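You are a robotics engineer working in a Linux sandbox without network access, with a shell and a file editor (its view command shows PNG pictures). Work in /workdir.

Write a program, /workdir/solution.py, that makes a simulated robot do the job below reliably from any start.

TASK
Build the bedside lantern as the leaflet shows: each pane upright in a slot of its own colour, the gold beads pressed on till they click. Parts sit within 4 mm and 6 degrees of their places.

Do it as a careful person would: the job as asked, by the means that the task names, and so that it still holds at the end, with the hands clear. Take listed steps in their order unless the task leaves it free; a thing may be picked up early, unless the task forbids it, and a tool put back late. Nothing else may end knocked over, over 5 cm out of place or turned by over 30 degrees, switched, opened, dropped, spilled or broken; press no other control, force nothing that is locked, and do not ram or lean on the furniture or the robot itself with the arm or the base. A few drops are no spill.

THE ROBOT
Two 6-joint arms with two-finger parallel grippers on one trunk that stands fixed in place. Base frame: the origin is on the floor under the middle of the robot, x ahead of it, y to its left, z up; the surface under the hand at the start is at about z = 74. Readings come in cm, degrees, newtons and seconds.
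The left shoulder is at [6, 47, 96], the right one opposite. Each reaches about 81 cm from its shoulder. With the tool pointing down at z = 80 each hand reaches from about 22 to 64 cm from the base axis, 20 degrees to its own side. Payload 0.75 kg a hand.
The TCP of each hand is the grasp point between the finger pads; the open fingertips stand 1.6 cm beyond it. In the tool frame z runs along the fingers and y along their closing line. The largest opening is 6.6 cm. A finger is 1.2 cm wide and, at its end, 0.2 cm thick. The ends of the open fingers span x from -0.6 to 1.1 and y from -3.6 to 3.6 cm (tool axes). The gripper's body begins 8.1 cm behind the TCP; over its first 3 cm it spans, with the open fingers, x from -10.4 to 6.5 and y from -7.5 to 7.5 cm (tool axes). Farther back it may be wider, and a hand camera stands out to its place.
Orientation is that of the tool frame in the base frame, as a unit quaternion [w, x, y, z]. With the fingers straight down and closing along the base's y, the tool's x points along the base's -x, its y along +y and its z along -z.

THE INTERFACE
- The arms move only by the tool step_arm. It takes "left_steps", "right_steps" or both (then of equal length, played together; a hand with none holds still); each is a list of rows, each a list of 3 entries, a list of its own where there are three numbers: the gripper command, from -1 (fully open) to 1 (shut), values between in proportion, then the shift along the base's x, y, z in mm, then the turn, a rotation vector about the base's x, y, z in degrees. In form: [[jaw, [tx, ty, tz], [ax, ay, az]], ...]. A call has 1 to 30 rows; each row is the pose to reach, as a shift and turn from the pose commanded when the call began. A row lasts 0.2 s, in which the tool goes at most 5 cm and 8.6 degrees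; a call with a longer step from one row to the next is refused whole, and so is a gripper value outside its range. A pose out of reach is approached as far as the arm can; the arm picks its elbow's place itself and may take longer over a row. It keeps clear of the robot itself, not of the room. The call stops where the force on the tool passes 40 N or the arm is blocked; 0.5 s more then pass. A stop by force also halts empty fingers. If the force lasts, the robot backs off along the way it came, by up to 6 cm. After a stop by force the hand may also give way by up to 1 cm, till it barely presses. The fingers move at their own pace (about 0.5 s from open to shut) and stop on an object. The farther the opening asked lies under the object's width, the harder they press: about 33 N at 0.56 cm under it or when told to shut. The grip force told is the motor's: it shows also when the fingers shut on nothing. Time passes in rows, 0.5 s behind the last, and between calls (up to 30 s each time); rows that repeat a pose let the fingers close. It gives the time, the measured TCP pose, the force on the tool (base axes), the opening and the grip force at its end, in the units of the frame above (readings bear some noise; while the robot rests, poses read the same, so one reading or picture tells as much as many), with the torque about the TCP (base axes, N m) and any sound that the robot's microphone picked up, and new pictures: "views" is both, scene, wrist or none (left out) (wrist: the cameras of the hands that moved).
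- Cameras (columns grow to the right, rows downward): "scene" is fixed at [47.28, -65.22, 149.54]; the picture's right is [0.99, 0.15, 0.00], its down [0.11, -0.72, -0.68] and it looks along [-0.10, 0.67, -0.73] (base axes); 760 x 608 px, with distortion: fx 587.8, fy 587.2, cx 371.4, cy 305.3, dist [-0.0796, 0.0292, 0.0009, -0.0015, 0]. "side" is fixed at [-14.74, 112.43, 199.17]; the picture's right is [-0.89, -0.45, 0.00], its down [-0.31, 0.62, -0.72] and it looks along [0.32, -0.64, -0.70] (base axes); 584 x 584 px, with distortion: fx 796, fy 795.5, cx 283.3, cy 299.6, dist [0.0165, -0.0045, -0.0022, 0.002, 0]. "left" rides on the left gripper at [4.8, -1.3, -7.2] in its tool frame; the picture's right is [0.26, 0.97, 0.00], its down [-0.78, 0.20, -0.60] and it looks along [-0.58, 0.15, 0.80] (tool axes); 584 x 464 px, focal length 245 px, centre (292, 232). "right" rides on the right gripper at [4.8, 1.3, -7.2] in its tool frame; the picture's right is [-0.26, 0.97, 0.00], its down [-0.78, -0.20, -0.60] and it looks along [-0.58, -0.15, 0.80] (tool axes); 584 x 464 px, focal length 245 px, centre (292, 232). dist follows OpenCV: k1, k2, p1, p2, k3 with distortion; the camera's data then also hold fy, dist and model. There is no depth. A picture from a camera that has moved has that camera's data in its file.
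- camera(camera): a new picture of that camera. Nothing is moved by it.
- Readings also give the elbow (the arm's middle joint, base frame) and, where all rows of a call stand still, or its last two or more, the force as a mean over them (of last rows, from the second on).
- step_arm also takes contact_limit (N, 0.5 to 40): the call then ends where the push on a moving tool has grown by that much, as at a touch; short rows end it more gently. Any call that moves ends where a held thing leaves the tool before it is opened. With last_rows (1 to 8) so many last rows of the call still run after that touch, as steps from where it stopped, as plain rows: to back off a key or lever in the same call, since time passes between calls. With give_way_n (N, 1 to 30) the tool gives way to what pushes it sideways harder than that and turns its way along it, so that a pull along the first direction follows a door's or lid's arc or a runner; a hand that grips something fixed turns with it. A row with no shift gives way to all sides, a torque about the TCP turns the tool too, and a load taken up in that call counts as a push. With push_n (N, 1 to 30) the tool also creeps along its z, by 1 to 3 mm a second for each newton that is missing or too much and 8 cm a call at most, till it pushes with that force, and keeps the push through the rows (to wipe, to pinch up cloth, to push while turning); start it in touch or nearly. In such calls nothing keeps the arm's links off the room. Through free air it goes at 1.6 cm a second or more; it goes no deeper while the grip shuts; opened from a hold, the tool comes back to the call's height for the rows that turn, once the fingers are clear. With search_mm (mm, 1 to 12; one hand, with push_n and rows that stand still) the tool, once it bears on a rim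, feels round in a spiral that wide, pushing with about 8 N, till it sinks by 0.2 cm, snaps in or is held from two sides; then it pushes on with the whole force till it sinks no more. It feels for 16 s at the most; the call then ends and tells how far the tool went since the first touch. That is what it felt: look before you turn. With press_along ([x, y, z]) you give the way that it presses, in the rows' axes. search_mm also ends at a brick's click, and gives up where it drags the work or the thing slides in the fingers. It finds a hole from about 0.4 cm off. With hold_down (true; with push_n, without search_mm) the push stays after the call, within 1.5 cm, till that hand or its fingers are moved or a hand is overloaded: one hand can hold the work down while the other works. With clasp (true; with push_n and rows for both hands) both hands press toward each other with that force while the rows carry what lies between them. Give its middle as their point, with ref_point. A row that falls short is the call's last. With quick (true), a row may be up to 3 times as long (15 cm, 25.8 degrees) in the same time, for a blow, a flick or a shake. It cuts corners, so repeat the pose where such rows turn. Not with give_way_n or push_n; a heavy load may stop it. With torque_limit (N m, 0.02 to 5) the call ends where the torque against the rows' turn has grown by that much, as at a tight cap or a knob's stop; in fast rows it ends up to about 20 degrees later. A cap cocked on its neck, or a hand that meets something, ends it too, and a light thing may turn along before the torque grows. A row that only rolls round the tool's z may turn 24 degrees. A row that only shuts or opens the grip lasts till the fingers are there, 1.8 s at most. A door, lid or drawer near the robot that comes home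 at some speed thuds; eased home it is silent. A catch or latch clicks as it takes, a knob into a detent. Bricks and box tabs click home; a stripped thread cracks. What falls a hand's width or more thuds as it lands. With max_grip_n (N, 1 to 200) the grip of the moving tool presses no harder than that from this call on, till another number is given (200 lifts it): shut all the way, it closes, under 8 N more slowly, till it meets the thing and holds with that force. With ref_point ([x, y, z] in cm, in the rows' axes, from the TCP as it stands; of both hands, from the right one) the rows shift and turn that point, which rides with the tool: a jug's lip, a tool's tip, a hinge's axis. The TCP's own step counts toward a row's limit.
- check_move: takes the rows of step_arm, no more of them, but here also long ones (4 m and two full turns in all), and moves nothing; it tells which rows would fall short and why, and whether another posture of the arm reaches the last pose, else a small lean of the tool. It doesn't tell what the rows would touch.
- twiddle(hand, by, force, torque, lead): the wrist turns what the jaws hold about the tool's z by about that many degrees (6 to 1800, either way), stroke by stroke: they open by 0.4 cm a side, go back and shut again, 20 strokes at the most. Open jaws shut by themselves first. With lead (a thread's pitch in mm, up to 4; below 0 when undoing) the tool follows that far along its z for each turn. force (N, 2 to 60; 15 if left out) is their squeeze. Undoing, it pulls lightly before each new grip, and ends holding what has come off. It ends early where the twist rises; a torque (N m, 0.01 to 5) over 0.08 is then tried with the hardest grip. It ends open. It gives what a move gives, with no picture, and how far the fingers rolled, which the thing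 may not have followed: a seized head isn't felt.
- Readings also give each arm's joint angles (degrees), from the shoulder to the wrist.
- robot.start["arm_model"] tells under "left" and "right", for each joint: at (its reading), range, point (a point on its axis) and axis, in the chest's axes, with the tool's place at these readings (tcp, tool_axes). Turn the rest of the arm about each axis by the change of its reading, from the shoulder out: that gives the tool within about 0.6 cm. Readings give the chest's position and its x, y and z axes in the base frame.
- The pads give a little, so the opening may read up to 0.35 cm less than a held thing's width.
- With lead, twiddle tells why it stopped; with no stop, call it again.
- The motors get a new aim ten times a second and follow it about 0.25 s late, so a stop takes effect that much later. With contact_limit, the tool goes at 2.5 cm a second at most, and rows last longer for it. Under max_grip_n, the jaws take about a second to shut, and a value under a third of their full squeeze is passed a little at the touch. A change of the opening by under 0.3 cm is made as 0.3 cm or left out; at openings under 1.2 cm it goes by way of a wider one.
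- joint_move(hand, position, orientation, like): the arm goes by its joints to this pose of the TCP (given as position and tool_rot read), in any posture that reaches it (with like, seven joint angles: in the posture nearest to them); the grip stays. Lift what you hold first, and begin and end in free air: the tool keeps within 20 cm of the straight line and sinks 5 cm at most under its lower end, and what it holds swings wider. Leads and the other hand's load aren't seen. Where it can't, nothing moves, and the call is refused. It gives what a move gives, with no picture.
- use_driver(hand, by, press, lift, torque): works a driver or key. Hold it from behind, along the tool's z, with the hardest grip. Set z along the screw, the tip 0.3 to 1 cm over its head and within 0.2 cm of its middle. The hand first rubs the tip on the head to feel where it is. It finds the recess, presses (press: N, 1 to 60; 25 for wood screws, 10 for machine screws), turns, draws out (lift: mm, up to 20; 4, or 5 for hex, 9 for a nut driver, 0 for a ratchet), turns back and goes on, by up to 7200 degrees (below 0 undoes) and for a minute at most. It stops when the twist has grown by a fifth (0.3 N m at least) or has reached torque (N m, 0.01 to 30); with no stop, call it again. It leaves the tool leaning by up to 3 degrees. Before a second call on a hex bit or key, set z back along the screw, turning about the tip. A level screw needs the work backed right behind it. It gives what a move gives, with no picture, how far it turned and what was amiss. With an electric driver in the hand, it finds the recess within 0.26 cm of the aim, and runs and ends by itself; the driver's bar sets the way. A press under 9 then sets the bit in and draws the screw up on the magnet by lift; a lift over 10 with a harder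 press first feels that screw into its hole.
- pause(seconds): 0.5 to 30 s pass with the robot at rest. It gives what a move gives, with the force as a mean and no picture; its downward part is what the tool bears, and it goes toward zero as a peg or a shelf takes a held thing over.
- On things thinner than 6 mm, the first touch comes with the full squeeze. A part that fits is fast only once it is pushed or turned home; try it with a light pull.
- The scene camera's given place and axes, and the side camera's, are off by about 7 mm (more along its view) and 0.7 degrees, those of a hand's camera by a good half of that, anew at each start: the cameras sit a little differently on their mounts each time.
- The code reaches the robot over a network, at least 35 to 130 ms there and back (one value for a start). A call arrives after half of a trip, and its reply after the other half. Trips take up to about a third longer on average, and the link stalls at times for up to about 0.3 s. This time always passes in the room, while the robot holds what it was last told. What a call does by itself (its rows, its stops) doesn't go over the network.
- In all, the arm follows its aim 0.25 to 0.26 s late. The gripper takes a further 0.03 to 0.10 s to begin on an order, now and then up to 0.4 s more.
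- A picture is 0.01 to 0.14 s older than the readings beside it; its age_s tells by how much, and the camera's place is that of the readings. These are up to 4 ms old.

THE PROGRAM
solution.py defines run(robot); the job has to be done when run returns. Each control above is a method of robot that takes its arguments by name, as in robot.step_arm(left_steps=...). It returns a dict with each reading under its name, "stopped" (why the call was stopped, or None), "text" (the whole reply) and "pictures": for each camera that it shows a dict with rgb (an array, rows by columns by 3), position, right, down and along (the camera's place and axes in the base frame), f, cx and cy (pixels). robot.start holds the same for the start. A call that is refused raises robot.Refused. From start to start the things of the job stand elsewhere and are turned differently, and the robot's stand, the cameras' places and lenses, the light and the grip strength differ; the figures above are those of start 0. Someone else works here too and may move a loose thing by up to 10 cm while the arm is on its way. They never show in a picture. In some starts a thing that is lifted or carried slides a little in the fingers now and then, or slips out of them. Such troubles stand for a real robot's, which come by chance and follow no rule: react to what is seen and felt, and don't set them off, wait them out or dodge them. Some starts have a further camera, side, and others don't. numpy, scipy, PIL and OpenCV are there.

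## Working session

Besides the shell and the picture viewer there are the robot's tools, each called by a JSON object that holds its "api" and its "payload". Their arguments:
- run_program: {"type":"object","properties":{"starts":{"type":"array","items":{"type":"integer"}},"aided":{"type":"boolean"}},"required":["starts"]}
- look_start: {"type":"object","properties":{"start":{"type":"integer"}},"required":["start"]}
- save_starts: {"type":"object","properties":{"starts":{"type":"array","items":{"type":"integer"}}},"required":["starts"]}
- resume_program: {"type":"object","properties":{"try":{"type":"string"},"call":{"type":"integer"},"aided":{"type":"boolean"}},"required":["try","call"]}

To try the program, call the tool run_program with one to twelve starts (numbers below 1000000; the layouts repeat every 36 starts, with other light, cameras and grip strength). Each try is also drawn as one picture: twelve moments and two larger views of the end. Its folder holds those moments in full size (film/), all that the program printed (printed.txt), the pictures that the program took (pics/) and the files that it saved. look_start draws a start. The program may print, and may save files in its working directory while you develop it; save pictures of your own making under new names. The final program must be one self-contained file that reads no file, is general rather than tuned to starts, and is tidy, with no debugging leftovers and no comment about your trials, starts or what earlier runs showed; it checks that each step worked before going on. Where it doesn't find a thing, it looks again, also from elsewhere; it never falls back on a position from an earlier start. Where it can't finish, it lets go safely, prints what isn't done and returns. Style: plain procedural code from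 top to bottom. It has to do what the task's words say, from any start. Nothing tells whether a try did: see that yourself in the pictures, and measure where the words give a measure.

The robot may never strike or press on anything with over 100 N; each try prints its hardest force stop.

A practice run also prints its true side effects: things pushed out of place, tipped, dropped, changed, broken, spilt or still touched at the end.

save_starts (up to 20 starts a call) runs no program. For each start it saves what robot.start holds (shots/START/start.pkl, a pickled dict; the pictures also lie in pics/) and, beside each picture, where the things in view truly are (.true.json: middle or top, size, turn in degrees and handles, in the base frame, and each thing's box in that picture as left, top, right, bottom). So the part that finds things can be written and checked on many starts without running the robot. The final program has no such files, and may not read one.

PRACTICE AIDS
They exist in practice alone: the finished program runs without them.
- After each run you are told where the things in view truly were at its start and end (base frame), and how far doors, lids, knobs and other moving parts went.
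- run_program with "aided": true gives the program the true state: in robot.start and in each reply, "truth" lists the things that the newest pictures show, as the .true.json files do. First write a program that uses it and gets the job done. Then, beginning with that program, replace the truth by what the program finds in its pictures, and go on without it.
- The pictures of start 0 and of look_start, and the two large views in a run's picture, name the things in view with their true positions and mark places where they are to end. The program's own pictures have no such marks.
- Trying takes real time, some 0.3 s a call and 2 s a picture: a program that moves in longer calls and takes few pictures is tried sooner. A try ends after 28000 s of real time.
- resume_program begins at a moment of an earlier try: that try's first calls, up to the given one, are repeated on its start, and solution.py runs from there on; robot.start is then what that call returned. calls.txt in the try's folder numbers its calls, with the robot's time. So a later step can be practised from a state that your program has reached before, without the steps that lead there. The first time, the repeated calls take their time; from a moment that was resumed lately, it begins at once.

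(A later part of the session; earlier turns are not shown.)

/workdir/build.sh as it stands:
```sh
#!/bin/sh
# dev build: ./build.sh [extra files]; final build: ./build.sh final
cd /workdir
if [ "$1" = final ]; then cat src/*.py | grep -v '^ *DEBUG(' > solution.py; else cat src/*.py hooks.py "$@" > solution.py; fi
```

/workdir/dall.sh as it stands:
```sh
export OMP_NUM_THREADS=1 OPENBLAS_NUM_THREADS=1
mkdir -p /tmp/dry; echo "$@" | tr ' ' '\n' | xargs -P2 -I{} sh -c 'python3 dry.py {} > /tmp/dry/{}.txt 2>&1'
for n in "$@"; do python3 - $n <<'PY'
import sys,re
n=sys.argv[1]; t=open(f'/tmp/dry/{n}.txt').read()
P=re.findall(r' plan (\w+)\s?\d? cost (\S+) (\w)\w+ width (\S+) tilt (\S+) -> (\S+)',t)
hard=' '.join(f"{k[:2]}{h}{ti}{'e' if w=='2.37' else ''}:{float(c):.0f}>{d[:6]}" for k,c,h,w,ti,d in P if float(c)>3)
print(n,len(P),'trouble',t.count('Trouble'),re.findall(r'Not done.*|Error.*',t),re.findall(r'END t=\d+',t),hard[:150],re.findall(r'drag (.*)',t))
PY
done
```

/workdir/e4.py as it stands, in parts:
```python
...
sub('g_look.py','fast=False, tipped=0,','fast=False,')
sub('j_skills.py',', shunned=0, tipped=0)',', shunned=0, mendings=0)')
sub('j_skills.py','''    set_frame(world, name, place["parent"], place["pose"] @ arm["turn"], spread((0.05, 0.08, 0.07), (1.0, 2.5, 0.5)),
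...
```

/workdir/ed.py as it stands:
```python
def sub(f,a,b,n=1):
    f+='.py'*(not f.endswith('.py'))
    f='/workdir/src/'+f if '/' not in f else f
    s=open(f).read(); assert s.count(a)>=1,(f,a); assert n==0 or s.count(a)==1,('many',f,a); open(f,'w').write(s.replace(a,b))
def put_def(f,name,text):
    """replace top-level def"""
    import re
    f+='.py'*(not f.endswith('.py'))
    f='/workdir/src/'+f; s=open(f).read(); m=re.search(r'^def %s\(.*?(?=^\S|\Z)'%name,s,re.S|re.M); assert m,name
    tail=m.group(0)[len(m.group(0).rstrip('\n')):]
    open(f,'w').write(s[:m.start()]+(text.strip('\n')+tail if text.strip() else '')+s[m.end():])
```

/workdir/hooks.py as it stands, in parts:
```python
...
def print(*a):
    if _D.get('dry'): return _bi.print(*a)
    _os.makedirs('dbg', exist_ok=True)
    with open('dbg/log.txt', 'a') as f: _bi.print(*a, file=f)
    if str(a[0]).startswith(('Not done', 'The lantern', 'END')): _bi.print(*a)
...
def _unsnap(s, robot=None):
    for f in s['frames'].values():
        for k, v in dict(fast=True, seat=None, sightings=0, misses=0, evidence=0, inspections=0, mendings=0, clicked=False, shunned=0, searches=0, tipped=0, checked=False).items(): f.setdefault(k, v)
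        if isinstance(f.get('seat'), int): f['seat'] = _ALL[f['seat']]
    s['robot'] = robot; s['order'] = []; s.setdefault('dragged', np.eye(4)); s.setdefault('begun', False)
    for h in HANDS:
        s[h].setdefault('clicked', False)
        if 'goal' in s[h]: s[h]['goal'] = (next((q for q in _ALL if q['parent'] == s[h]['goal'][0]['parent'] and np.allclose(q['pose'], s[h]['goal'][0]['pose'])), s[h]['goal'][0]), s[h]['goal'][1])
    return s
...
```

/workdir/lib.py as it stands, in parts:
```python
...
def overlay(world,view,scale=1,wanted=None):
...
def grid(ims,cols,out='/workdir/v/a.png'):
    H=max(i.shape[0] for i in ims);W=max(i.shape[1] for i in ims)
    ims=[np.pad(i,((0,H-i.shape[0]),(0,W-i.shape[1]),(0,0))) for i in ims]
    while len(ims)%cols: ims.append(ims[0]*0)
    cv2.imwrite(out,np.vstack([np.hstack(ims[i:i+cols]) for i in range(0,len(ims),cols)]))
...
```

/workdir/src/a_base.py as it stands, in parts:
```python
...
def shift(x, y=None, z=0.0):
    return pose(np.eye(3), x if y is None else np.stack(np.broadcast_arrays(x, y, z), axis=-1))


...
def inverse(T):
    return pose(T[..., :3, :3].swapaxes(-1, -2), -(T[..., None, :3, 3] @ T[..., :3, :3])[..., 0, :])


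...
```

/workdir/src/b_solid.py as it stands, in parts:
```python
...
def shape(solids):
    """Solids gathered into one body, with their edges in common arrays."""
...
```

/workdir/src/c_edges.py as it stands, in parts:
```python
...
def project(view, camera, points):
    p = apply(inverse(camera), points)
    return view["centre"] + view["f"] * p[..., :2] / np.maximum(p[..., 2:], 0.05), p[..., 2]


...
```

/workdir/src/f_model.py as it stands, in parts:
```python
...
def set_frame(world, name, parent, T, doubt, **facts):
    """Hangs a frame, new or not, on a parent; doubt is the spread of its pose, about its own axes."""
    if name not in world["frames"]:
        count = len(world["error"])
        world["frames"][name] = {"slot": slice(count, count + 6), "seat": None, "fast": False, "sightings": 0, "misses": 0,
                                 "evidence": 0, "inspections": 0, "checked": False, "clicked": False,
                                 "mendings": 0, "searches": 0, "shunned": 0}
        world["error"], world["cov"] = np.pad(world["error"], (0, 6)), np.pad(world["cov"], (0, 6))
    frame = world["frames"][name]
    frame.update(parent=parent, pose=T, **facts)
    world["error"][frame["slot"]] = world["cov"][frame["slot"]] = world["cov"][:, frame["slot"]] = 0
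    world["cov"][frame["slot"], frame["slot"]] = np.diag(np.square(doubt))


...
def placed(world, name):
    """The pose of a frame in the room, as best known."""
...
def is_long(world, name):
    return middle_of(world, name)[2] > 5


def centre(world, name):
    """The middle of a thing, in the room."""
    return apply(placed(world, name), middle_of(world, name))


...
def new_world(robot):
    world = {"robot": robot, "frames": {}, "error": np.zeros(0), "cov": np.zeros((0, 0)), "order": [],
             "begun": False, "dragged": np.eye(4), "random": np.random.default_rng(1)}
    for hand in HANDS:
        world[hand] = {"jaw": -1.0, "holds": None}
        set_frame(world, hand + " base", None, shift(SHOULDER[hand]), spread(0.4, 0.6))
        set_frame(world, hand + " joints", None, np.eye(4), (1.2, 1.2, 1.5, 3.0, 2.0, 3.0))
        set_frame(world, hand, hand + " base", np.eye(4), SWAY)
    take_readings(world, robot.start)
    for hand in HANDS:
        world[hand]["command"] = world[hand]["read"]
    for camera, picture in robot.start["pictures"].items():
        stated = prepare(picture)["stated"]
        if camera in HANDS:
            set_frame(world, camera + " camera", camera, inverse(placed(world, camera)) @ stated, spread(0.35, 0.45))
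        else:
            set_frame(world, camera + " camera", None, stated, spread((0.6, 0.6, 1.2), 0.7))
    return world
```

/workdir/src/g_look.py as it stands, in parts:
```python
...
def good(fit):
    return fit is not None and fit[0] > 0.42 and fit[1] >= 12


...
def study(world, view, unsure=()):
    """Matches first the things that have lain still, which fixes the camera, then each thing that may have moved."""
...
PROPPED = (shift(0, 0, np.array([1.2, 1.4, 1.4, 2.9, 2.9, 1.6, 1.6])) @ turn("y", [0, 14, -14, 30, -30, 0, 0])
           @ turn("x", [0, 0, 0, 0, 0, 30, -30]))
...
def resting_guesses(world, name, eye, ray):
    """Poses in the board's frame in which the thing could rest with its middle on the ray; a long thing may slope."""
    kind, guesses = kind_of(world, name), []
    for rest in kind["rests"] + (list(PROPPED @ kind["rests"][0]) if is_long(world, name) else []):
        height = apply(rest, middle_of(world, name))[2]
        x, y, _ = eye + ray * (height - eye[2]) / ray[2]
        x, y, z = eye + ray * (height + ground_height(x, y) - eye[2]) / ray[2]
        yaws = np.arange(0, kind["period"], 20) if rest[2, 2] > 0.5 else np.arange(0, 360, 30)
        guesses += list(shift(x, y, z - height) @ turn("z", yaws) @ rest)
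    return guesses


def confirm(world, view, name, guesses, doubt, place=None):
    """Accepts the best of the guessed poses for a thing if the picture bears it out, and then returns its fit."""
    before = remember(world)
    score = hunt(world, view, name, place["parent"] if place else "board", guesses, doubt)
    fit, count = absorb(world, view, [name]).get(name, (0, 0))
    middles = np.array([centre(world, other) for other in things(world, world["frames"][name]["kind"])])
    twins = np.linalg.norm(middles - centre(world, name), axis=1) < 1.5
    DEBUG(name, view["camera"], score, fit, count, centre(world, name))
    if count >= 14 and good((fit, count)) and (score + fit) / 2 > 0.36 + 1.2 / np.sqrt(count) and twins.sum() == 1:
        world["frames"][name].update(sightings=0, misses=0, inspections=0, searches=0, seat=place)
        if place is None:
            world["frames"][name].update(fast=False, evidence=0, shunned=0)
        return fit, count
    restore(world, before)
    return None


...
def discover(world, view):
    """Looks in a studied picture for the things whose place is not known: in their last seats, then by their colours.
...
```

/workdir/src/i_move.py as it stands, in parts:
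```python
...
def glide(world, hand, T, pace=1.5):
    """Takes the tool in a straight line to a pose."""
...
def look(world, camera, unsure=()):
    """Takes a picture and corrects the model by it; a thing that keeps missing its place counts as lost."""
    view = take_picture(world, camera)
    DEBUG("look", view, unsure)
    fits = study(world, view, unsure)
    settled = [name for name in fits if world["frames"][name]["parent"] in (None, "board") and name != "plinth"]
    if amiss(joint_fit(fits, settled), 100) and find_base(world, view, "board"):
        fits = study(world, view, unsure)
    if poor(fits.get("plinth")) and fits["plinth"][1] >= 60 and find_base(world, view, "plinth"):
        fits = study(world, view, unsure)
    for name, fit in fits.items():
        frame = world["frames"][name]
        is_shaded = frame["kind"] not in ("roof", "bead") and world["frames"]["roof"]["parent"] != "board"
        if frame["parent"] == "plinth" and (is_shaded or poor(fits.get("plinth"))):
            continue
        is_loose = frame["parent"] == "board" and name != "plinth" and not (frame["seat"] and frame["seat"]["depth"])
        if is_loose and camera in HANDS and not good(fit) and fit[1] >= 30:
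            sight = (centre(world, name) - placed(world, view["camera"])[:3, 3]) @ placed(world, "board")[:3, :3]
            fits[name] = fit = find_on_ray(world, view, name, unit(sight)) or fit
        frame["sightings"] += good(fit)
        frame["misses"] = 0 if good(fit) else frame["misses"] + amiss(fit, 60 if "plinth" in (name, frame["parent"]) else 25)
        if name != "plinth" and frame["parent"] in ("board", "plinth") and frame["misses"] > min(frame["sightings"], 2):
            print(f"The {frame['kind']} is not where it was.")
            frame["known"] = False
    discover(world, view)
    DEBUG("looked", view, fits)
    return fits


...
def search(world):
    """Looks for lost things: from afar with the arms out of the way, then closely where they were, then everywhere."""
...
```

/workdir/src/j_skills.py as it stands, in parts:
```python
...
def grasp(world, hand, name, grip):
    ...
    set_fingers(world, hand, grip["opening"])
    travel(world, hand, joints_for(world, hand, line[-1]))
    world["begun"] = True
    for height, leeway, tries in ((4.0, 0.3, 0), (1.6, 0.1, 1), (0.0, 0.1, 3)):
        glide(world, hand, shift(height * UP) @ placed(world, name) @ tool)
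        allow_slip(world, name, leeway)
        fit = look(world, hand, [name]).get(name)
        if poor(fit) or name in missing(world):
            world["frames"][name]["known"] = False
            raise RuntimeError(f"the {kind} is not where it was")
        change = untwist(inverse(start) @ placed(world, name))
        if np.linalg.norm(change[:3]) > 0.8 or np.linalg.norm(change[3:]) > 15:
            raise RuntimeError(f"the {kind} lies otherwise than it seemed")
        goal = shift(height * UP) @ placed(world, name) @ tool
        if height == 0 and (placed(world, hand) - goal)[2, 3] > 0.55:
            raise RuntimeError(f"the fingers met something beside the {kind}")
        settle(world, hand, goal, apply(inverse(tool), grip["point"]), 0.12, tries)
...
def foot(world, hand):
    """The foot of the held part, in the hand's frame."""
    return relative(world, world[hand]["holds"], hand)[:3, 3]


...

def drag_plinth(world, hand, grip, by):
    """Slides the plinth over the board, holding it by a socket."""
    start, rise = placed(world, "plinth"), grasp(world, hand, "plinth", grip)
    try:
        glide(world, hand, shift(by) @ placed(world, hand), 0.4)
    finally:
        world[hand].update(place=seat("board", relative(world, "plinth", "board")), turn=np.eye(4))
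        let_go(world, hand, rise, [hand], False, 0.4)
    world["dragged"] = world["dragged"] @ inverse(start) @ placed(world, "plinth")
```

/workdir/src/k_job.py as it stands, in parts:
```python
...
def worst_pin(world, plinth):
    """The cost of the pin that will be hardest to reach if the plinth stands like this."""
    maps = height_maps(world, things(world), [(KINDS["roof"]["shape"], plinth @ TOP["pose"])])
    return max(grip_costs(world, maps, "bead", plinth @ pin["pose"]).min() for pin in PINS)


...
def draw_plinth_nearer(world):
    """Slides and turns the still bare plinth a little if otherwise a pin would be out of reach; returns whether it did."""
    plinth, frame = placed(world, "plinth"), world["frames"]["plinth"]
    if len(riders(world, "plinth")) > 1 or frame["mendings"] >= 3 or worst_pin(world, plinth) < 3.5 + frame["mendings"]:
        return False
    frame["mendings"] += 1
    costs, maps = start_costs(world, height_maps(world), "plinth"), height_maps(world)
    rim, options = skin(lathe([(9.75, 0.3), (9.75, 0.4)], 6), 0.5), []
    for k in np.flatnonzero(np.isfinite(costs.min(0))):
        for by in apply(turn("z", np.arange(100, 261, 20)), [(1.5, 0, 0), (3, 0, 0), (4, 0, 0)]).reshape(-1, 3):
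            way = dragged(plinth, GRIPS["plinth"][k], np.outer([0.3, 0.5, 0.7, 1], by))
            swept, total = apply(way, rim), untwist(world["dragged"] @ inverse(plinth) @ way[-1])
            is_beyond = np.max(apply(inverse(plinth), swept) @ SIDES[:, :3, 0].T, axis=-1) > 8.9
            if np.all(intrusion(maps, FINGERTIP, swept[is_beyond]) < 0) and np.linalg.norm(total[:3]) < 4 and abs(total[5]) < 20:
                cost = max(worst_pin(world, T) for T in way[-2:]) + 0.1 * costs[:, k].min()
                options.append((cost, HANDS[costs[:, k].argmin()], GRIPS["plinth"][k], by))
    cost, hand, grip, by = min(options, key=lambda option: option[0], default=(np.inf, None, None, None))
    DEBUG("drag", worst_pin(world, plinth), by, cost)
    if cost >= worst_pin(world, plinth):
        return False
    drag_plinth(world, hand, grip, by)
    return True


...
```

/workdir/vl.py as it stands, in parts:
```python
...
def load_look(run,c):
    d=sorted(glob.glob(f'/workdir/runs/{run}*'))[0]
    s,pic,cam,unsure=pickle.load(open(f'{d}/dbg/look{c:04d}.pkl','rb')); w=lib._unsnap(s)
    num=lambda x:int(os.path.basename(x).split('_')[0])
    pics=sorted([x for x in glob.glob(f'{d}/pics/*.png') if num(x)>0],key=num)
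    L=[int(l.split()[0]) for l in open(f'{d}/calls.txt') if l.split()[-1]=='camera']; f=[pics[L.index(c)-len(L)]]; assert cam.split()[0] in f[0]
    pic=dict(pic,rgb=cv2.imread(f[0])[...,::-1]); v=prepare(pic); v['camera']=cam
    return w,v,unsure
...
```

{"api": "run_program", "payload": {"starts": [0,1,9,14,17,62], "aided": true}}

```text
start 0: the program ran to its end; ended at 2511 s after 1293 calls; force stops 0; side effects: none; picture: runs/053_start0/film.png
truly, at the start (base frame, cm): lantern plinth middle [51.5, 3.0, 76.5], turned -90.0 degrees; electric candle middle [55.8, -11.8, 78.0], turned 30.0 degrees; lantern post middle [38.5, -12.0, 81.7], turned -90.0 degrees; lantern post middle [38.5, -16.4, 81.7], turned -90.0 degrees; lantern post middle [38.5, -20.8, 81.7], turned -90.0 degrees; lantern post middle [38.5, -25.2, 81.7], turned -90.0 degrees; lantern post middle [38.5, -29.6, 81.7], turned -90.0 degrees; lantern post middle [38.5, -34.0, 81.7], turned -90.0 degrees; green pane middle [41.8, 39.0, 80.4], turned -90.0 degrees; blue pane middle [41.8, 30.0, 80.4], turned -90.0 degrees; orange pane middle [41.8, 21.0, 80.4], turned -90.0 degrees; green pane middle [56.8, 30.0, 80.4], turned -90.0 degrees; blue pane middle [56.8, 21.0, 80.4], turned -90.0 degrees; orange pane middle [56.8, 39.0, 80.4], turned -90.0 degrees; lantern roof middle [56.7, -28.8, 77.4], turned -178.0 degrees; gold bead middle [32.6, 23.6, 75.4], turned 2.0 degrees
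truly, at the end (base frame, cm): lantern plinth middle [51.5, 3.0, 76.5], turned -90.0 degrees; electric candle middle [51.5, 3.1, 80.0], turned 45.0 degrees; lantern post middle [58.3, -0.9, 83.7], turned 4.0 degrees; lantern post middle [51.5, 10.8, 83.7], turned -158.0 degrees; lantern post middle [44.7, 6.9, 83.7], turned 3.0 degrees; lantern post middle [58.3, 6.9, 83.7], turned -63.0 degrees; lantern post middle [51.5, -4.8, 83.7], turned 0.0 degrees; green pane middle [48.1, 8.8, 82.4], turned 30.0 degrees; blue pane middle [44.8, 3.0, 82.4], turned -90.0 degrees; orange pane middle [54.9, 8.9, 82.4], turned -30.0 degrees; green pane middle [54.9, -2.8, 82.4], turned -150.0 degrees; blue pane middle [58.2, 3.0, 82.4], turned -90.0 degrees; orange pane middle [48.1, -2.8, 82.4], turned -30.0 degrees; lantern roof middle [56.7, -28.8, 77.4], turned -178.0 degrees; gold bead middle [32.6, 23.6, 75.4], turned 2.0 degrees; gold bead middle [48.4, 28.1, 75.4], turned -2.0 degrees
Not done: post, roof, bead, bead, bead, bead, bead, bead.
END t=2511 cpu=120 calls=1293

start 1: the program ran to its end; ended at 3363 s after 1501 calls; force stops 0; side effects: none; picture: runs/053_start1/film.png
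truly, at the start (base frame, cm): lantern plinth middle [51.0, 3.6, 76.5], turned -91.0 degrees; electric candle middle [54.7, -15.4, 78.0], turned 102.0 degrees; lantern post middle [37.7, -11.1, 81.7], turned -91.0 degrees; lantern post middle [37.6, -15.5, 81.7], turned -91.0 degrees; lantern post middle [37.6, -19.9, 81.7], turned -91.0 degrees; lantern post middle [37.5, -24.3, 81.7], turned -91.0 degrees; lantern post middle [37.4, -28.7, 81.7], turned -91.0 degrees; lantern post middle [37.3, -33.1, 81.7], turned -91.0 degrees; green pane middle [42.0, 39.8, 80.4], turned -91.0 degrees; blue pane middle [41.8, 30.8, 80.4], turned -91.0 degrees; orange pane middle [41.7, 21.8, 80.4], turned -91.0 degrees; green pane middle [56.8, 30.5, 80.4], turned -91.0 degrees; blue pane middle [56.6, 21.5, 80.4], turned -91.0 degrees; orange pane middle [57.0, 39.5, 80.4], turned -91.0 degrees; lantern roof middle [55.6, -29.9, 77.4], turned 94.0 degrees; gold bead middle [47.4, 25.4, 75.4], turned -65.0 degrees
truly, at the end (base frame, cm): lantern plinth middle [51.0, 3.6, 76.5], turned -91.0 degrees; electric candle middle [51.0, 3.6, 80.0], turned 132.0 degrees; lantern post middle [57.7, -0.4, 83.7], turned -15.0 degrees; lantern post middle [37.6, -19.9, 81.7], turned -91.0 degrees; lantern post middle [37.5, -24.3, 81.7], turned -91.0 degrees; lantern post middle [37.4, -28.7, 81.7], turned -91.0 degrees; lantern post middle [37.3, -33.1, 81.7], turned -91.0 degrees; green pane middle [54.3, -2.3, 82.4], turned 29.0 degrees; blue pane middle [44.2, 3.7, 82.4], turned -91.0 degrees; orange pane middle [54.5, 9.4, 82.4], turned -31.0 degrees; green pane middle [47.8, 9.5, 82.4], turned -151.0 degrees; blue pane middle [57.8, 3.5, 82.4], turned -91.0 degrees; orange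 pane middle [47.5, -2.1, 82.4], turned -31.0 degrees; lantern roof middle [55.6, -29.9, 77.4], turned 94.0 degrees; gold bead middle [47.4, 25.4, 75.4], turned -65.0 degrees; gold bead middle [38.8, -2.5, 75.4], turned -29.0 degrees
END by dev stop

start 9: the program ran to its end; ended at 2848 s after 1501 calls; force stops 0; side effects: none; picture: runs/053_start9/film.png
truly, at the start (base frame, cm): lantern plinth middle [46.3, -2.1, 76.5], turned -89.0 degrees; electric candle middle [51.7, -17.3, 78.0], turned 9.0 degrees; lantern post middle [33.4, -17.2, 81.7], turned -89.0 degrees; lantern post middle [33.5, -21.6, 81.7], turned -89.0 degrees; lantern post middle [33.5, -26.0, 81.7], turned -89.0 degrees; lantern post middle [33.6, -30.4, 81.7], turned -89.0 degrees; lantern post middle [33.6, -34.8, 81.7], turned -89.0 degrees; lantern post middle [33.7, -39.2, 81.7], turned -89.0 degrees; green pane middle [36.2, 33.9, 80.4], turned -89.0 degrees; blue pane middle [36.3, 24.9, 80.4], turned -89.0 degrees; orange pane middle [36.4, 15.9, 80.4], turned -89.0 degrees; green pane middle [51.3, 25.0, 80.4], turned -89.0 degrees; blue pane middle [51.4, 16.0, 80.4], turned -89.0 degrees; orange pane middle [51.2, 34.0, 80.4], turned -89.0 degrees; lantern roof middle [48.7, -37.6, 77.4], turned 48.0 degrees; gold bead middle [26.7, -2.4, 75.4], turned 88.0 degrees
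truly, at the end (base frame, cm): lantern plinth middle [46.3, -2.1, 76.5], turned -90.0 degrees; electric candle middle [46.3, -2.1, 80.0], turned -66.0 degrees; lantern post middle [46.3, 5.7, 83.7], turned 10.0 degrees; lantern post middle [46.4, -9.9, 83.7], turned -91.0 degrees; lantern post middle [39.5, 1.8, 83.7], turned -135.0 degrees; lantern post middle [53.1, -5.9, 83.7], turned -133.0 degrees; lantern post middle [39.6, -6.0, 83.7], turned -44.0 degrees; green pane middle [49.7, -8.0, 82.4], turned -150.0 degrees; blue pane middle [39.5, -2.1, 82.4], turned -90.0 degrees; orange pane middle [42.9, -7.9, 82.4], turned 150.0 degrees; green pane middle [43.0, 3.8, 82.4], turned 30.0 degrees; blue pane middle [53.1, -2.1, 82.4], turned -90.0 degrees; orange pane middle [49.7, 3.8, 82.4], turned -30.0 degrees; lantern roof middle [48.8, -37.6, 77.4], turned 48.0 degrees; gold bead middle [26.7, -2.4, 75.4], turned 88.0 degrees; gold bead middle [28.7, 22.2, 75.4], turned -24.0 degrees
END by dev stop

start 14: the program ran to its end; ended at 1082 s after 699 calls; force stops 0; side effects: none; picture: runs/053_start14/film.png
truly, at the start (base frame, cm): lantern plinth middle [46.5, 3.0, 76.5], turned -90.0 degrees; electric candle middle [49.4, -10.6, 78.0], turned -77.0 degrees; lantern post middle [33.5, -12.0, 81.7], turned -90.0 degrees; lantern post middle [33.5, -16.4, 81.7], turned -90.0 degrees; lantern post middle [33.5, -20.8, 81.7], turned -90.0 degrees; lantern post middle [33.5, -25.2, 81.7], turned -90.0 degrees; lantern post middle [33.5, -29.6, 81.7], turned -90.0 degrees; lantern post middle [33.5, -34.0, 81.7], turned -90.0 degrees; green pane middle [36.8, 39.0, 80.4], turned -90.0 degrees; blue pane middle [36.8, 30.0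, 80.4], turned -90.0 degrees; orange pane middle [36.8, 21.0, 80.4], turned -90.0 degrees; green pane middle [51.8, 30.0, 80.4], turned -90.0 degrees; blue pane middle [51.8, 21.0, 80.4], turned -90.0 degrees; orange pane middle [51.8, 39.0, 80.4], turned -90.0 degrees; lantern roof middle [50.9, -31.2, 77.4], turned -159.0 degrees; gold bead middle [41.3, 32.3, 75.4], turned 70.0 degrees
truly, at the end (base frame, cm): lantern plinth middle [46.5, 3.0, 76.5], turned -90.0 degrees; electric candle middle [46.5, 3.1, 80.0], turned -137.0 degrees; lantern post middle [53.3, -0.9, 83.7], turned -90.0 degrees; lantern post middle [46.5, -4.8, 83.7], turned -81.0 degrees; lantern post middle [53.3, 6.9, 83.7], turned -122.0 degrees; lantern post middle [46.5, 10.8, 83.7], turned 153.0 degrees; lantern post middle [39.8, -0.9, 83.7], turned -134.0 degrees; lantern post middle [39.8, 6.9, 83.7], turned -180.0 degrees; green pane middle [43.2, 8.8, 82.4], turned 30.0 degrees; blue pane middle [53.3, 3.0, 82.4], turned 90.0 degrees; orange pane middle [49.9, 8.8, 82.4], turned -30.0 degrees; green pane middle [49.9, -2.8, 82.4], turned -150.0 degrees; blue pane middle [39.8, 3.0, 82.4], turned -90.0 degrees; orange pane middle [43.1, -2.8, 82.4], turned 150.0 degrees; lantern roof middle [50.9, -31.2, 77.4], turned -159.0 degrees; gold bead middle [41.3, 32.3, 75.4], turned 70.0 degrees
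END by dev stop

start 17: the program ran to its end; ended at 2457 s after 1242 calls; force stops 0; side effects: none; picture: runs/053_start17/film.png
truly, at the start (base frame, cm): lantern plinth middle [46.5, 8.0, 76.5], turned -90.0 degrees; electric candle middle [52.4, -7.5, 78.0], turned 25.0 degrees; lantern post middle [33.5, -7.0, 81.7], turned -90.0 degrees; lantern post middle [33.5, -11.4, 81.7], turned -90.0 degrees; lantern post middle [33.5, -15.8, 81.7], turned -90.0 degrees; lantern post middle [33.5, -20.2, 81.7], turned -90.0 degrees; lantern post middle [33.5, -24.6, 81.7], turned -90.0 degrees; lantern post middle [33.5, -29.0, 81.7], turned -90.0 degrees; green pane middle [36.8, 44.0, 80.4], turned -90.0 degrees; blue pane middle [36.8, 35.0, 80.4], turned -90.0 degrees; orange pane middle [36.8, 26.0, 80.4], turned -90.0 degrees; green pane middle [51.8, 35.0, 80.4], turned -90.0 degrees; blue pane middle [51.8, 26.0, 80.4], turned -90.0 degrees; orange pane middle [51.8, 44.0, 80.4], turned -90.0 degrees; lantern roof middle [49.9, -26.8, 77.4], turned 124.0 degrees; gold bead middle [46.6, -8.0, 75.4], turned -76.0 degrees
truly, at the end (base frame, cm): lantern plinth middle [46.5, 8.0, 76.5], turned -90.0 degrees; electric candle middle [46.4, 8.0, 80.0], turned 70.0 degrees; lantern post middle [46.5, 0.2, 83.7], turned -76.0 degrees; lantern post middle [35.2, -9.6, 81.7], turned -89.0 degrees; lantern post middle [53.2, 4.1, 83.7], turned -45.0 degrees; lantern post middle [33.5, -20.2, 81.7], turned -90.0 degrees; lantern post middle [33.5, -24.6, 81.7], turned -90.0 degrees; lantern post middle [33.5, -29.0, 81.7], turned -90.0 degrees; green pane middle [43.1, 13.8, 82.4], turned 30.0 degrees; blue pane middle [39.8, 8.1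, 82.4], turned -90.0 degrees; orange pane middle [49.9, 13.8, 82.4], turned -30.0 degrees; green pane middle [49.9, 2.2, 82.4], turned -150.0 degrees; blue pane middle [53.2, 8.0, 82.4], turned 90.0 degrees; orange pane middle [43.1, 2.2, 82.4], turned -30.0 degrees; lantern roof middle [49.9, -26.8, 77.4], turned 124.0 degrees; gold bead middle [46.6, -8.0, 75.4], turned -76.0 degrees
Not done: post, post, post, post, roof, bead, bead, bead, bead, bead, bead.
END t=2457 cpu=312 calls=1242

start 62: the program ran to its end; ended at 1633 s after 1045 calls; force stops 0; side effects: none; picture: runs/053_start62/film.png
truly, at the start (base frame, cm): lantern plinth middle [62.2, -7.3, 76.5], turned 3.0 degrees; electric candle middle [72.1, -20.4, 78.0], turned 104.0 degrees; lantern post middle [48.0, -20.5, 81.7], turned -91.0 degrees; lantern post middle [47.9, -24.9, 81.7], turned -91.0 degrees; lantern post middle [47.8, -29.3, 81.7], turned -91.0 degrees; lantern post middle [47.7, -33.7, 81.7], turned -91.0 degrees; lantern post middle [47.6, -38.0, 81.7], turned -91.0 degrees; lantern post middle [47.5, -42.4, 81.7], turned -91.0 degrees; green pane middle [52.5, 30.5, 80.4], turned -91.0 degrees; blue pane middle [52.2, 21.5, 80.4], turned -91.0 degrees; orange pane middle [52.0, 12.5, 80.4], turned -91.0 degrees; green pane middle [67.2, 21.1, 80.4], turned -91.0 degrees; blue pane middle [67.0, 12.1, 80.4], turned -91.0 degrees; orange pane middle [67.4, 30.1, 80.4], turned -91.0 degrees; lantern roof middle [64.3, -39.0, 77.4], turned -91.0 degrees; gold bead middle [48.2, 0.3, 75.4], turned -60.0 degrees
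truly, at the end (base frame, cm): lantern plinth middle [59.8, -5.8, 76.5], turned 0.0 degrees; electric candle middle [59.8, -5.9, 80.0], turned 106.0 degrees; lantern post middle [63.7, 1.0, 83.7], turned 30.0 degrees; lantern post middle [67.7, -5.8, 83.7], turned 61.0 degrees; lantern post middle [55.9, 0.9, 83.7], turned 13.0 degrees; lantern post middle [63.8, -12.5, 83.7], turned -15.0 degrees; lantern post middle [52.1, -5.9, 83.7], turned 32.0 degrees; lantern post middle [56.0, -12.6, 83.7], turned 15.0 degrees; green pane middle [65.7, -2.4, 82.4], turned 121.0 degrees; blue pane middle [59.8, 1.0, 82.4], turned 0.0 degrees; orange pane middle [65.7, -9.2, 82.4], turned -120.0 degrees; green pane middle [54.0, -9.2, 82.4], turned 120.0 degrees; blue pane middle [59.9, -12.6, 82.4], turned -180.0 degrees; orange pane middle [54.0, -2.5, 82.4], turned -120.0 degrees; lantern roof middle [64.3, -39.0, 77.4], turned -91.0 degrees; gold bead middle [48.2, 0.3, 75.4], turned -60.0 degrees
END by dev stop
```

```bash
cd /workdir
grep -A22 " drag " runs/053_start62/dbg/log.txt | grep -v "ends\|found" | head -24 | cut -c1-150; for s in 0 1 9 14 17 62; do echo "== $s"; f=runs/053_start$s/dbg/log.txt; grep -n "DROPPED" $f | while IFS=: read n rest; do echo "$rest"; nm=$(echo $rest | awk '{print $2" "$3}'); tail -n +$n $f | grep "plan $nm\|Trouble: [^l]\|not where" | head -4 | cut -c1-110; done; done
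```

```text
 drag 18.331430742949905 [-3.06  2.57  0.  ] 3.426564768041457
  #52 look right n10 mean 0.65
    settle [0.08 0.11 0.02]
  #54 look right n10 mean 0.62
    settle [-0.13  0.03 -0.08]
    settle [-0.13 -0.08  0.03]
  #57 look right n10 mean 0.62
    settle [-0.02  0.04 -0.01]
  #62 look right n10 mean 0.56 LOW pane 2 0.06/22
 put plinth [-0.23  0.13  0.01  0.2  -0.05 -2.24] plinth [-1.55 -0.18  0.05 -0.1   0.31 91.42]
#62 t=131 cpu=13 STEP candle ring
  #63 look scene n18 mean 0.62
 plan candle cost 0.46 right width 3.79 tilt 45 -> ring
  #69 look right n2 mean 0.75
    settle [0.19 0.17 0.22]
  #71 look right n2 mean 0.75
    settle [ 0.01 -0.01 -0.05]
  #73 look right n2 mean 0.74
    settle [ 0.07 -0.01 -0.04]
  #76 look right n2 mean 0.69 candle 0.55/188 d[-0.02 -0.01  0.  ] sd 0.10
  #79 look right n5 mean 0.64 candle 0.63/233 d[-0.1  -0.03  0.08] sd 0.04
  #80 look left  n10 mean 0.62 candle 0.76/70 d[-0.01  0.03  0.02] sd 0.03 LOW pane 0 0.38/27
== 0
 DROPPED pane 4 [56.52 29.86 97.72]
 plan pane 4 cost 2.96 left width 5.63 tilt 45 -> slot5
The post is not where it was.
 DROPPED post 1 [ 37.62 -15.24  98.52]
The post is not where it was.
== 1
 DROPPED pane 4 [ 58.81  23.87 100.27]
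 plan pane 4 cost 28.62 left width 5.63 tilt -90 -> spare[-3. 30.  0.]
 plan pane 4 cost 8.88 left width 5.63 tilt 45 -> slot2
The post is not where it was.
Trouble: the post is not where it was.
 DROPPED post 1 [ 36.93 -14.01 103.67]
 plan post 1 cost 1.08 left width 0.67 tilt 52 -> socket1
The post is not where it was.
Trouble: the post is not where it was.
The post is not where it was.
== 9
 DROPPED pane 4 [51.91 24.8  95.83]
 plan pane 4 cost 20.01 left width 5.47 tilt -60 -> slot3
Trouble: the green pane is not where it was.
The green pane is not where it was.
 plan pane 4 cost 18.83 left width 5.47 tilt 75 -> slot3
 DROPPED post 0 [ 32.96 -14.72 103.39]
The post is not where it was.
 plan post 0 cost 9.63 right width 0.67 tilt 120 -> socket4
The post is not where it was.
Trouble: the post is not where it was.
== 14
 DROPPED pane 3 [52.5  19.4  95.79]
 plan pane 3 cost 26.12 left width 5.63 tilt 120 -> spare[-3. 14.  0.]
 plan pane 3 cost 25.64 left width 5.63 tilt 60 -> slot3
Trouble: the post lies otherwise than it seemed.
 DROPPED post 1 [ 35.53 -15.33  99.73]
 plan post 1 cost 11.84 right width 1.65 tilt 60 -> stand0
Trouble: the post lies otherwise than it seemed.
 plan post 1 cost 12.63 right width 1.65 tilt -45 -> stand0
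 plan post 1 cost 0.09 right width 0.67 tilt 30 -> socket4
== 17
 DROPPED pane 3 [53.69 21.69 96.56]
 plan pane 3 cost 14.28 left width 5.63 tilt -60 -> slot3
 plan pane 3 cost 0.73 left width 0.52 tilt 45 -> slot0
The post is not where it was.
Trouble: the post is not where it was.
 DROPPED post 1 [ 35.32  -9.47 106.28]
 plan post 1 cost 3.58 left width 0.67 tilt -45 -> socket2
The post is not where it was.
Trouble: the post is not where it was.
The post is not where it was.
== 62
 DROPPED pane 4 [53.71 -2.8  98.21]
The green pane is not where it was.
The green pane is not where it was.
The green pane is not where it was.
 plan pane 4 cost 27.48 left width 5.63 tilt 120 -> spare[-16.  33.   0.]
 DROPPED post 1 [ 50.17 -20.91 101.  ]
 plan post 1 cost 30.06 right width 1.65 tilt -75 -> stand0
 plan post 1 cost 2.63 right width 0.67 tilt -60 -> socket4
```

```bash
cd /workdir && for s in 1 17 9 0; do echo == $s; grep "found? post" runs/053_start$s/dbg/log.txt | python3 -c "
import sys,re
n=0
for l in sys.stdin:
    m=re.search(r'(\S+) +([\d.]+) ([\d.]+)/(\d+)',l); s,f,c=map(float,m.groups()[1:])
    if c>=14 and f>.42 and (s+f)/2>.36+1.2/c**.5:
        n+=1
        if n<7: print(l.strip())
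print(n)"; done
```

```text
== 1
found? post 1 left  0.58 0.58/31 [ 38.04 -15.66  81.68]
found? post 1 left  0.66 0.53/46 [ 27.77 -15.6   75.28]
found? post 1 left  0.63 0.47/45 [ 29.33 -11.49  77.12]
found? post 1 left  0.73 0.53/47 [ 29.34 -10.77  77.17]
found? post 1 left  0.66 0.51/53 [ 28.71 -12.44  76.43]
found? post 1 left  0.63 0.43/50 [ 29.46 -11.94  77.3 ]
23
== 17
found? post 1 right 0.68 0.57/59 [33.98 -4.09 78.45]
found? post 1 right 0.60 0.51/73 [33.74 -3.46 77.87]
found? post 1 right 0.56 0.47/75 [33.87 -4.28 78.49]
found? post 1 right 0.82 0.50/71 [ 40.64 -10.93  77.69]
found? post 1 right 0.64 0.51/50 [33.79 -2.82 78.83]
found? post 1 left  0.76 0.54/27 [ 38.13 -16.99  76.94]
42
== 9
found? post 0 scene 0.73 0.66/35 [ 30.85 -16.42  77.67]
found? post 0 scene 0.72 0.62/27 [ 30.34 -16.75  78.44]
found? post 0 scene 0.75 0.71/36 [ 29.43 -17.28  78.01]
found? post 0 scene 0.75 0.68/43 [ 31.15 -16.29  78.22]
found? post 0 right 0.65 0.47/49 [ 36.06 -12.36  78.86]
found? post 0 scene 0.73 0.67/35 [ 31.19 -16.28  78.21]
38
== 0
found? post 1 right 0.47 0.57/62 [ 38.36 -16.51  81.8 ]
1
```

```bash
cd /workdir && export OMP_NUM_THREADS=1 OPENBLAS_NUM_THREADS=1 && cat > ph.py <<'E'
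from vl import *
import re
lib.DEBUG=lambda *a:None
ims=[]
for run,pat,name in (('053_start9','0.73 0.66/35','post 0'),('053_start9','0.65 0.47/49','post 0'),('053_start1','0.73 0.53/47','post 1'),('053_start17','0.68 0.57/59','post 1'),('053_start17','0.82 0.50/71','post 1'),('053_start0','0.47 0.57/62','post 1')):
    t=open(f'runs/{run}/dbg/log.txt').read(); c=int(re.search(r'#(\d+) look',t[t.index(pat):]).group(1))
    w,v,u=load_look(run,c); study(w,v,u); w['frames'][name]['known']=False; discover(w,v); print(run,c,w['frames'][name]['known'],centre(w,name))
    k=2; im=overlay(w,v,k,[name] if w['frames'][name]['known'] else ['board']); q=project(v,placed(w,v['camera']),centre(w,name))[0]*k
    if v['camera'][0]!='s': q=np.array(im.shape[1::-1])-q
    R=190; im=np.pad(im,((R,R),(R,R),(0,0))); x,y=(np.clip(q,0,np.array(im.shape[1::-1])-2*R)+R).astype(int); ims.append(im[y-R:y+R,x-R:x+R].copy())
grid(ims,3)
E
python3 ph.py
```

```text
053_start9 751 True [ 30.85 -16.42  77.67]
053_start9 782 True [ 36.06 -12.36  78.86]
053_start1 672 True [ 29.34 -10.77  77.17]
053_start17 628 True [33.98 -4.09 78.45]
053_start17 681 True [ 40.64 -10.93  77.69]
053_start0 771 True [ 38.36 -16.51  81.8 ]
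```

View /workdir/v/a.png

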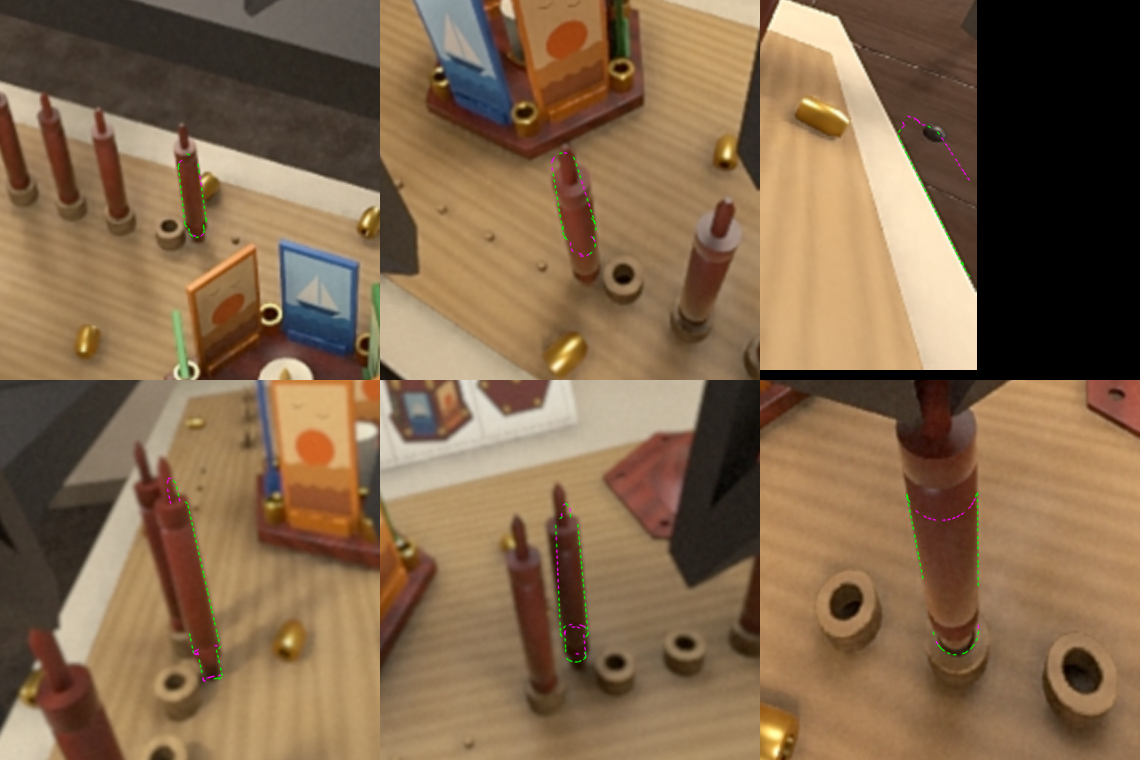

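```bash
cd /workdir && export OMP_NUM_THREADS=1 OPENBLAS_NUM_THREADS=1 && grep -n '"known"\] = False' src/*.py && cat > tmp.py <<'E'
from ed import *
sub('g_look','''    """Poses in the board's frame in which the thing could rest with its middle on the ray; a long thing may slope."""''',
'''    """Poses in the board's frame in which the thing could rest with its middle on the ray; a long thing may also be
    propped up on something or have landed on its foot."""''')
sub('g_look','''(list(PROPPED @ kind["rests"][0]) if is_long(world, name) else [])''','''([np.eye(4), *PROPPED @ kind["rests"][0]] if is_long(world, name) else [])''')
sub('g_look','''def confirm(world''','''def refute(world, name):
    """Notes that a thing is not where the model has it; if this recurs, the camera that found it is believed less."""
    frame = world["frames"][name]
    if frame["known"]:
        world["refuted"].append((frame["finder"], centre(world, name)))
    frame["known"] = False


def confirm(world''')
sub('g_look','''    if count >= 14 and good((fit, count)) and (score + fit) / 2 > 0.36 + 1.2 / np.sqrt(count) and twins.sum() == 1:
        world["frames"][name].update(sightings=0, misses=0, inspections=0, searches=0, seat=place)''',
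'''    blunders = sum(finder == view["camera"] and np.linalg.norm(at - centre(world, name)) < 3 for finder, at in world["refuted"])
    needed = 0.36 + 1.2 / np.sqrt(max(count, 1)) + 0.1 * max(blunders - 1, 0)
    if count >= 14 and good((fit, count)) and (score + fit) / 2 > needed and twins.sum() == 1:
        world["frames"][name].update(sightings=0, misses=0, inspections=0, searches=0, seat=place, finder=view["camera"])''')
sub('f_model','''"searches": 0, "shunned": 0}''','''"searches": 0, "shunned": 0, "finder": None}''')
sub('f_model','''"order": [],''','''"order": [], "refuted": [],''')
sub('i_move','''            frame["known"] = False
    discover''','''            refute(world, name)
    discover''')
sub('i_move','''                frame["known"] = False''','''                refute(world, name)''')
sub('j_skills','''world["frames"][name]["known"] = False''','''refute(world, name)''',0)
sub('j_skills','''def drag_plinth(world, hand, grip, by):
    """Slides the plinth over the board, holding it by a socket."""''','''def drag_plinth(world, hand, grip, goal):
    """Slides the plinth over the board to a pose, holding it by a socket."""''')
sub('j_skills','''glide(world, hand, shift(by) @ placed(world, hand), 0.4)''','''glide(world, hand, goal @ inverse(start) @ placed(world, hand), 0.4)''')
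sub('k_job','''GRIPS["plinth"][k], by))
    cost, hand, grip, by = min''','''GRIPS["plinth"][k], way[-1]))
    cost, hand, grip, goal = min''')
sub('k_job','''worst_pin(world, plinth), by, cost)''','''worst_pin(world, plinth), cost)''')
sub('k_job','''drag_plinth(world, hand, grip, by)''','''drag_plinth(world, hand, grip, goal)''')
E
python3 tmp.py; sed -i "s/searches=0, tipped=0/searches=0, finder=None, tipped=0/; s/s.setdefault('dragged', np.eye(4))/s.setdefault('dragged', np.eye(4)); s.setdefault('refuted', [])/" hooks.py; python3 ph.py; sh dall.sh 35 7; ./build.sh
```

```text
src/i_move.py:168:            frame["known"] = False
src/i_move.py:271:                frame["known"] = False
src/j_skills.py:56:            world["frames"][name]["known"] = False
src/j_skills.py:197:        world["frames"][name]["known"] = False
053_start9 751 True [ 31.75 -15.93  78.43]
053_start9 782 True [ 35.98 -12.38  78.67]
053_start1 672 True [ 29.31 -10.28  77.13]
053_start17 628 True [35.16 -9.13 81.47]
053_start17 681 True [ 41.22 -10.79  77.44]
053_start0 771 True [ 38.36 -16.51  81.8 ]
35 26 trouble 0 [] ['END t=2220'] ber-180e:9>spare[ pal45:6>slot1 pal45:4>slot2 pal45:5>slot2 pal52:5>slot2 bel-180e:7>spare[ ['inf 3.5729452599512284']
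7 24 trouble 0 [] ['END t=1990'] pal45:7>slot3 par68:3>slot0 pal30:4>slot2 bel52:4>spare[ bel-117e:7>spare[ ber90:20>pin3 []
```

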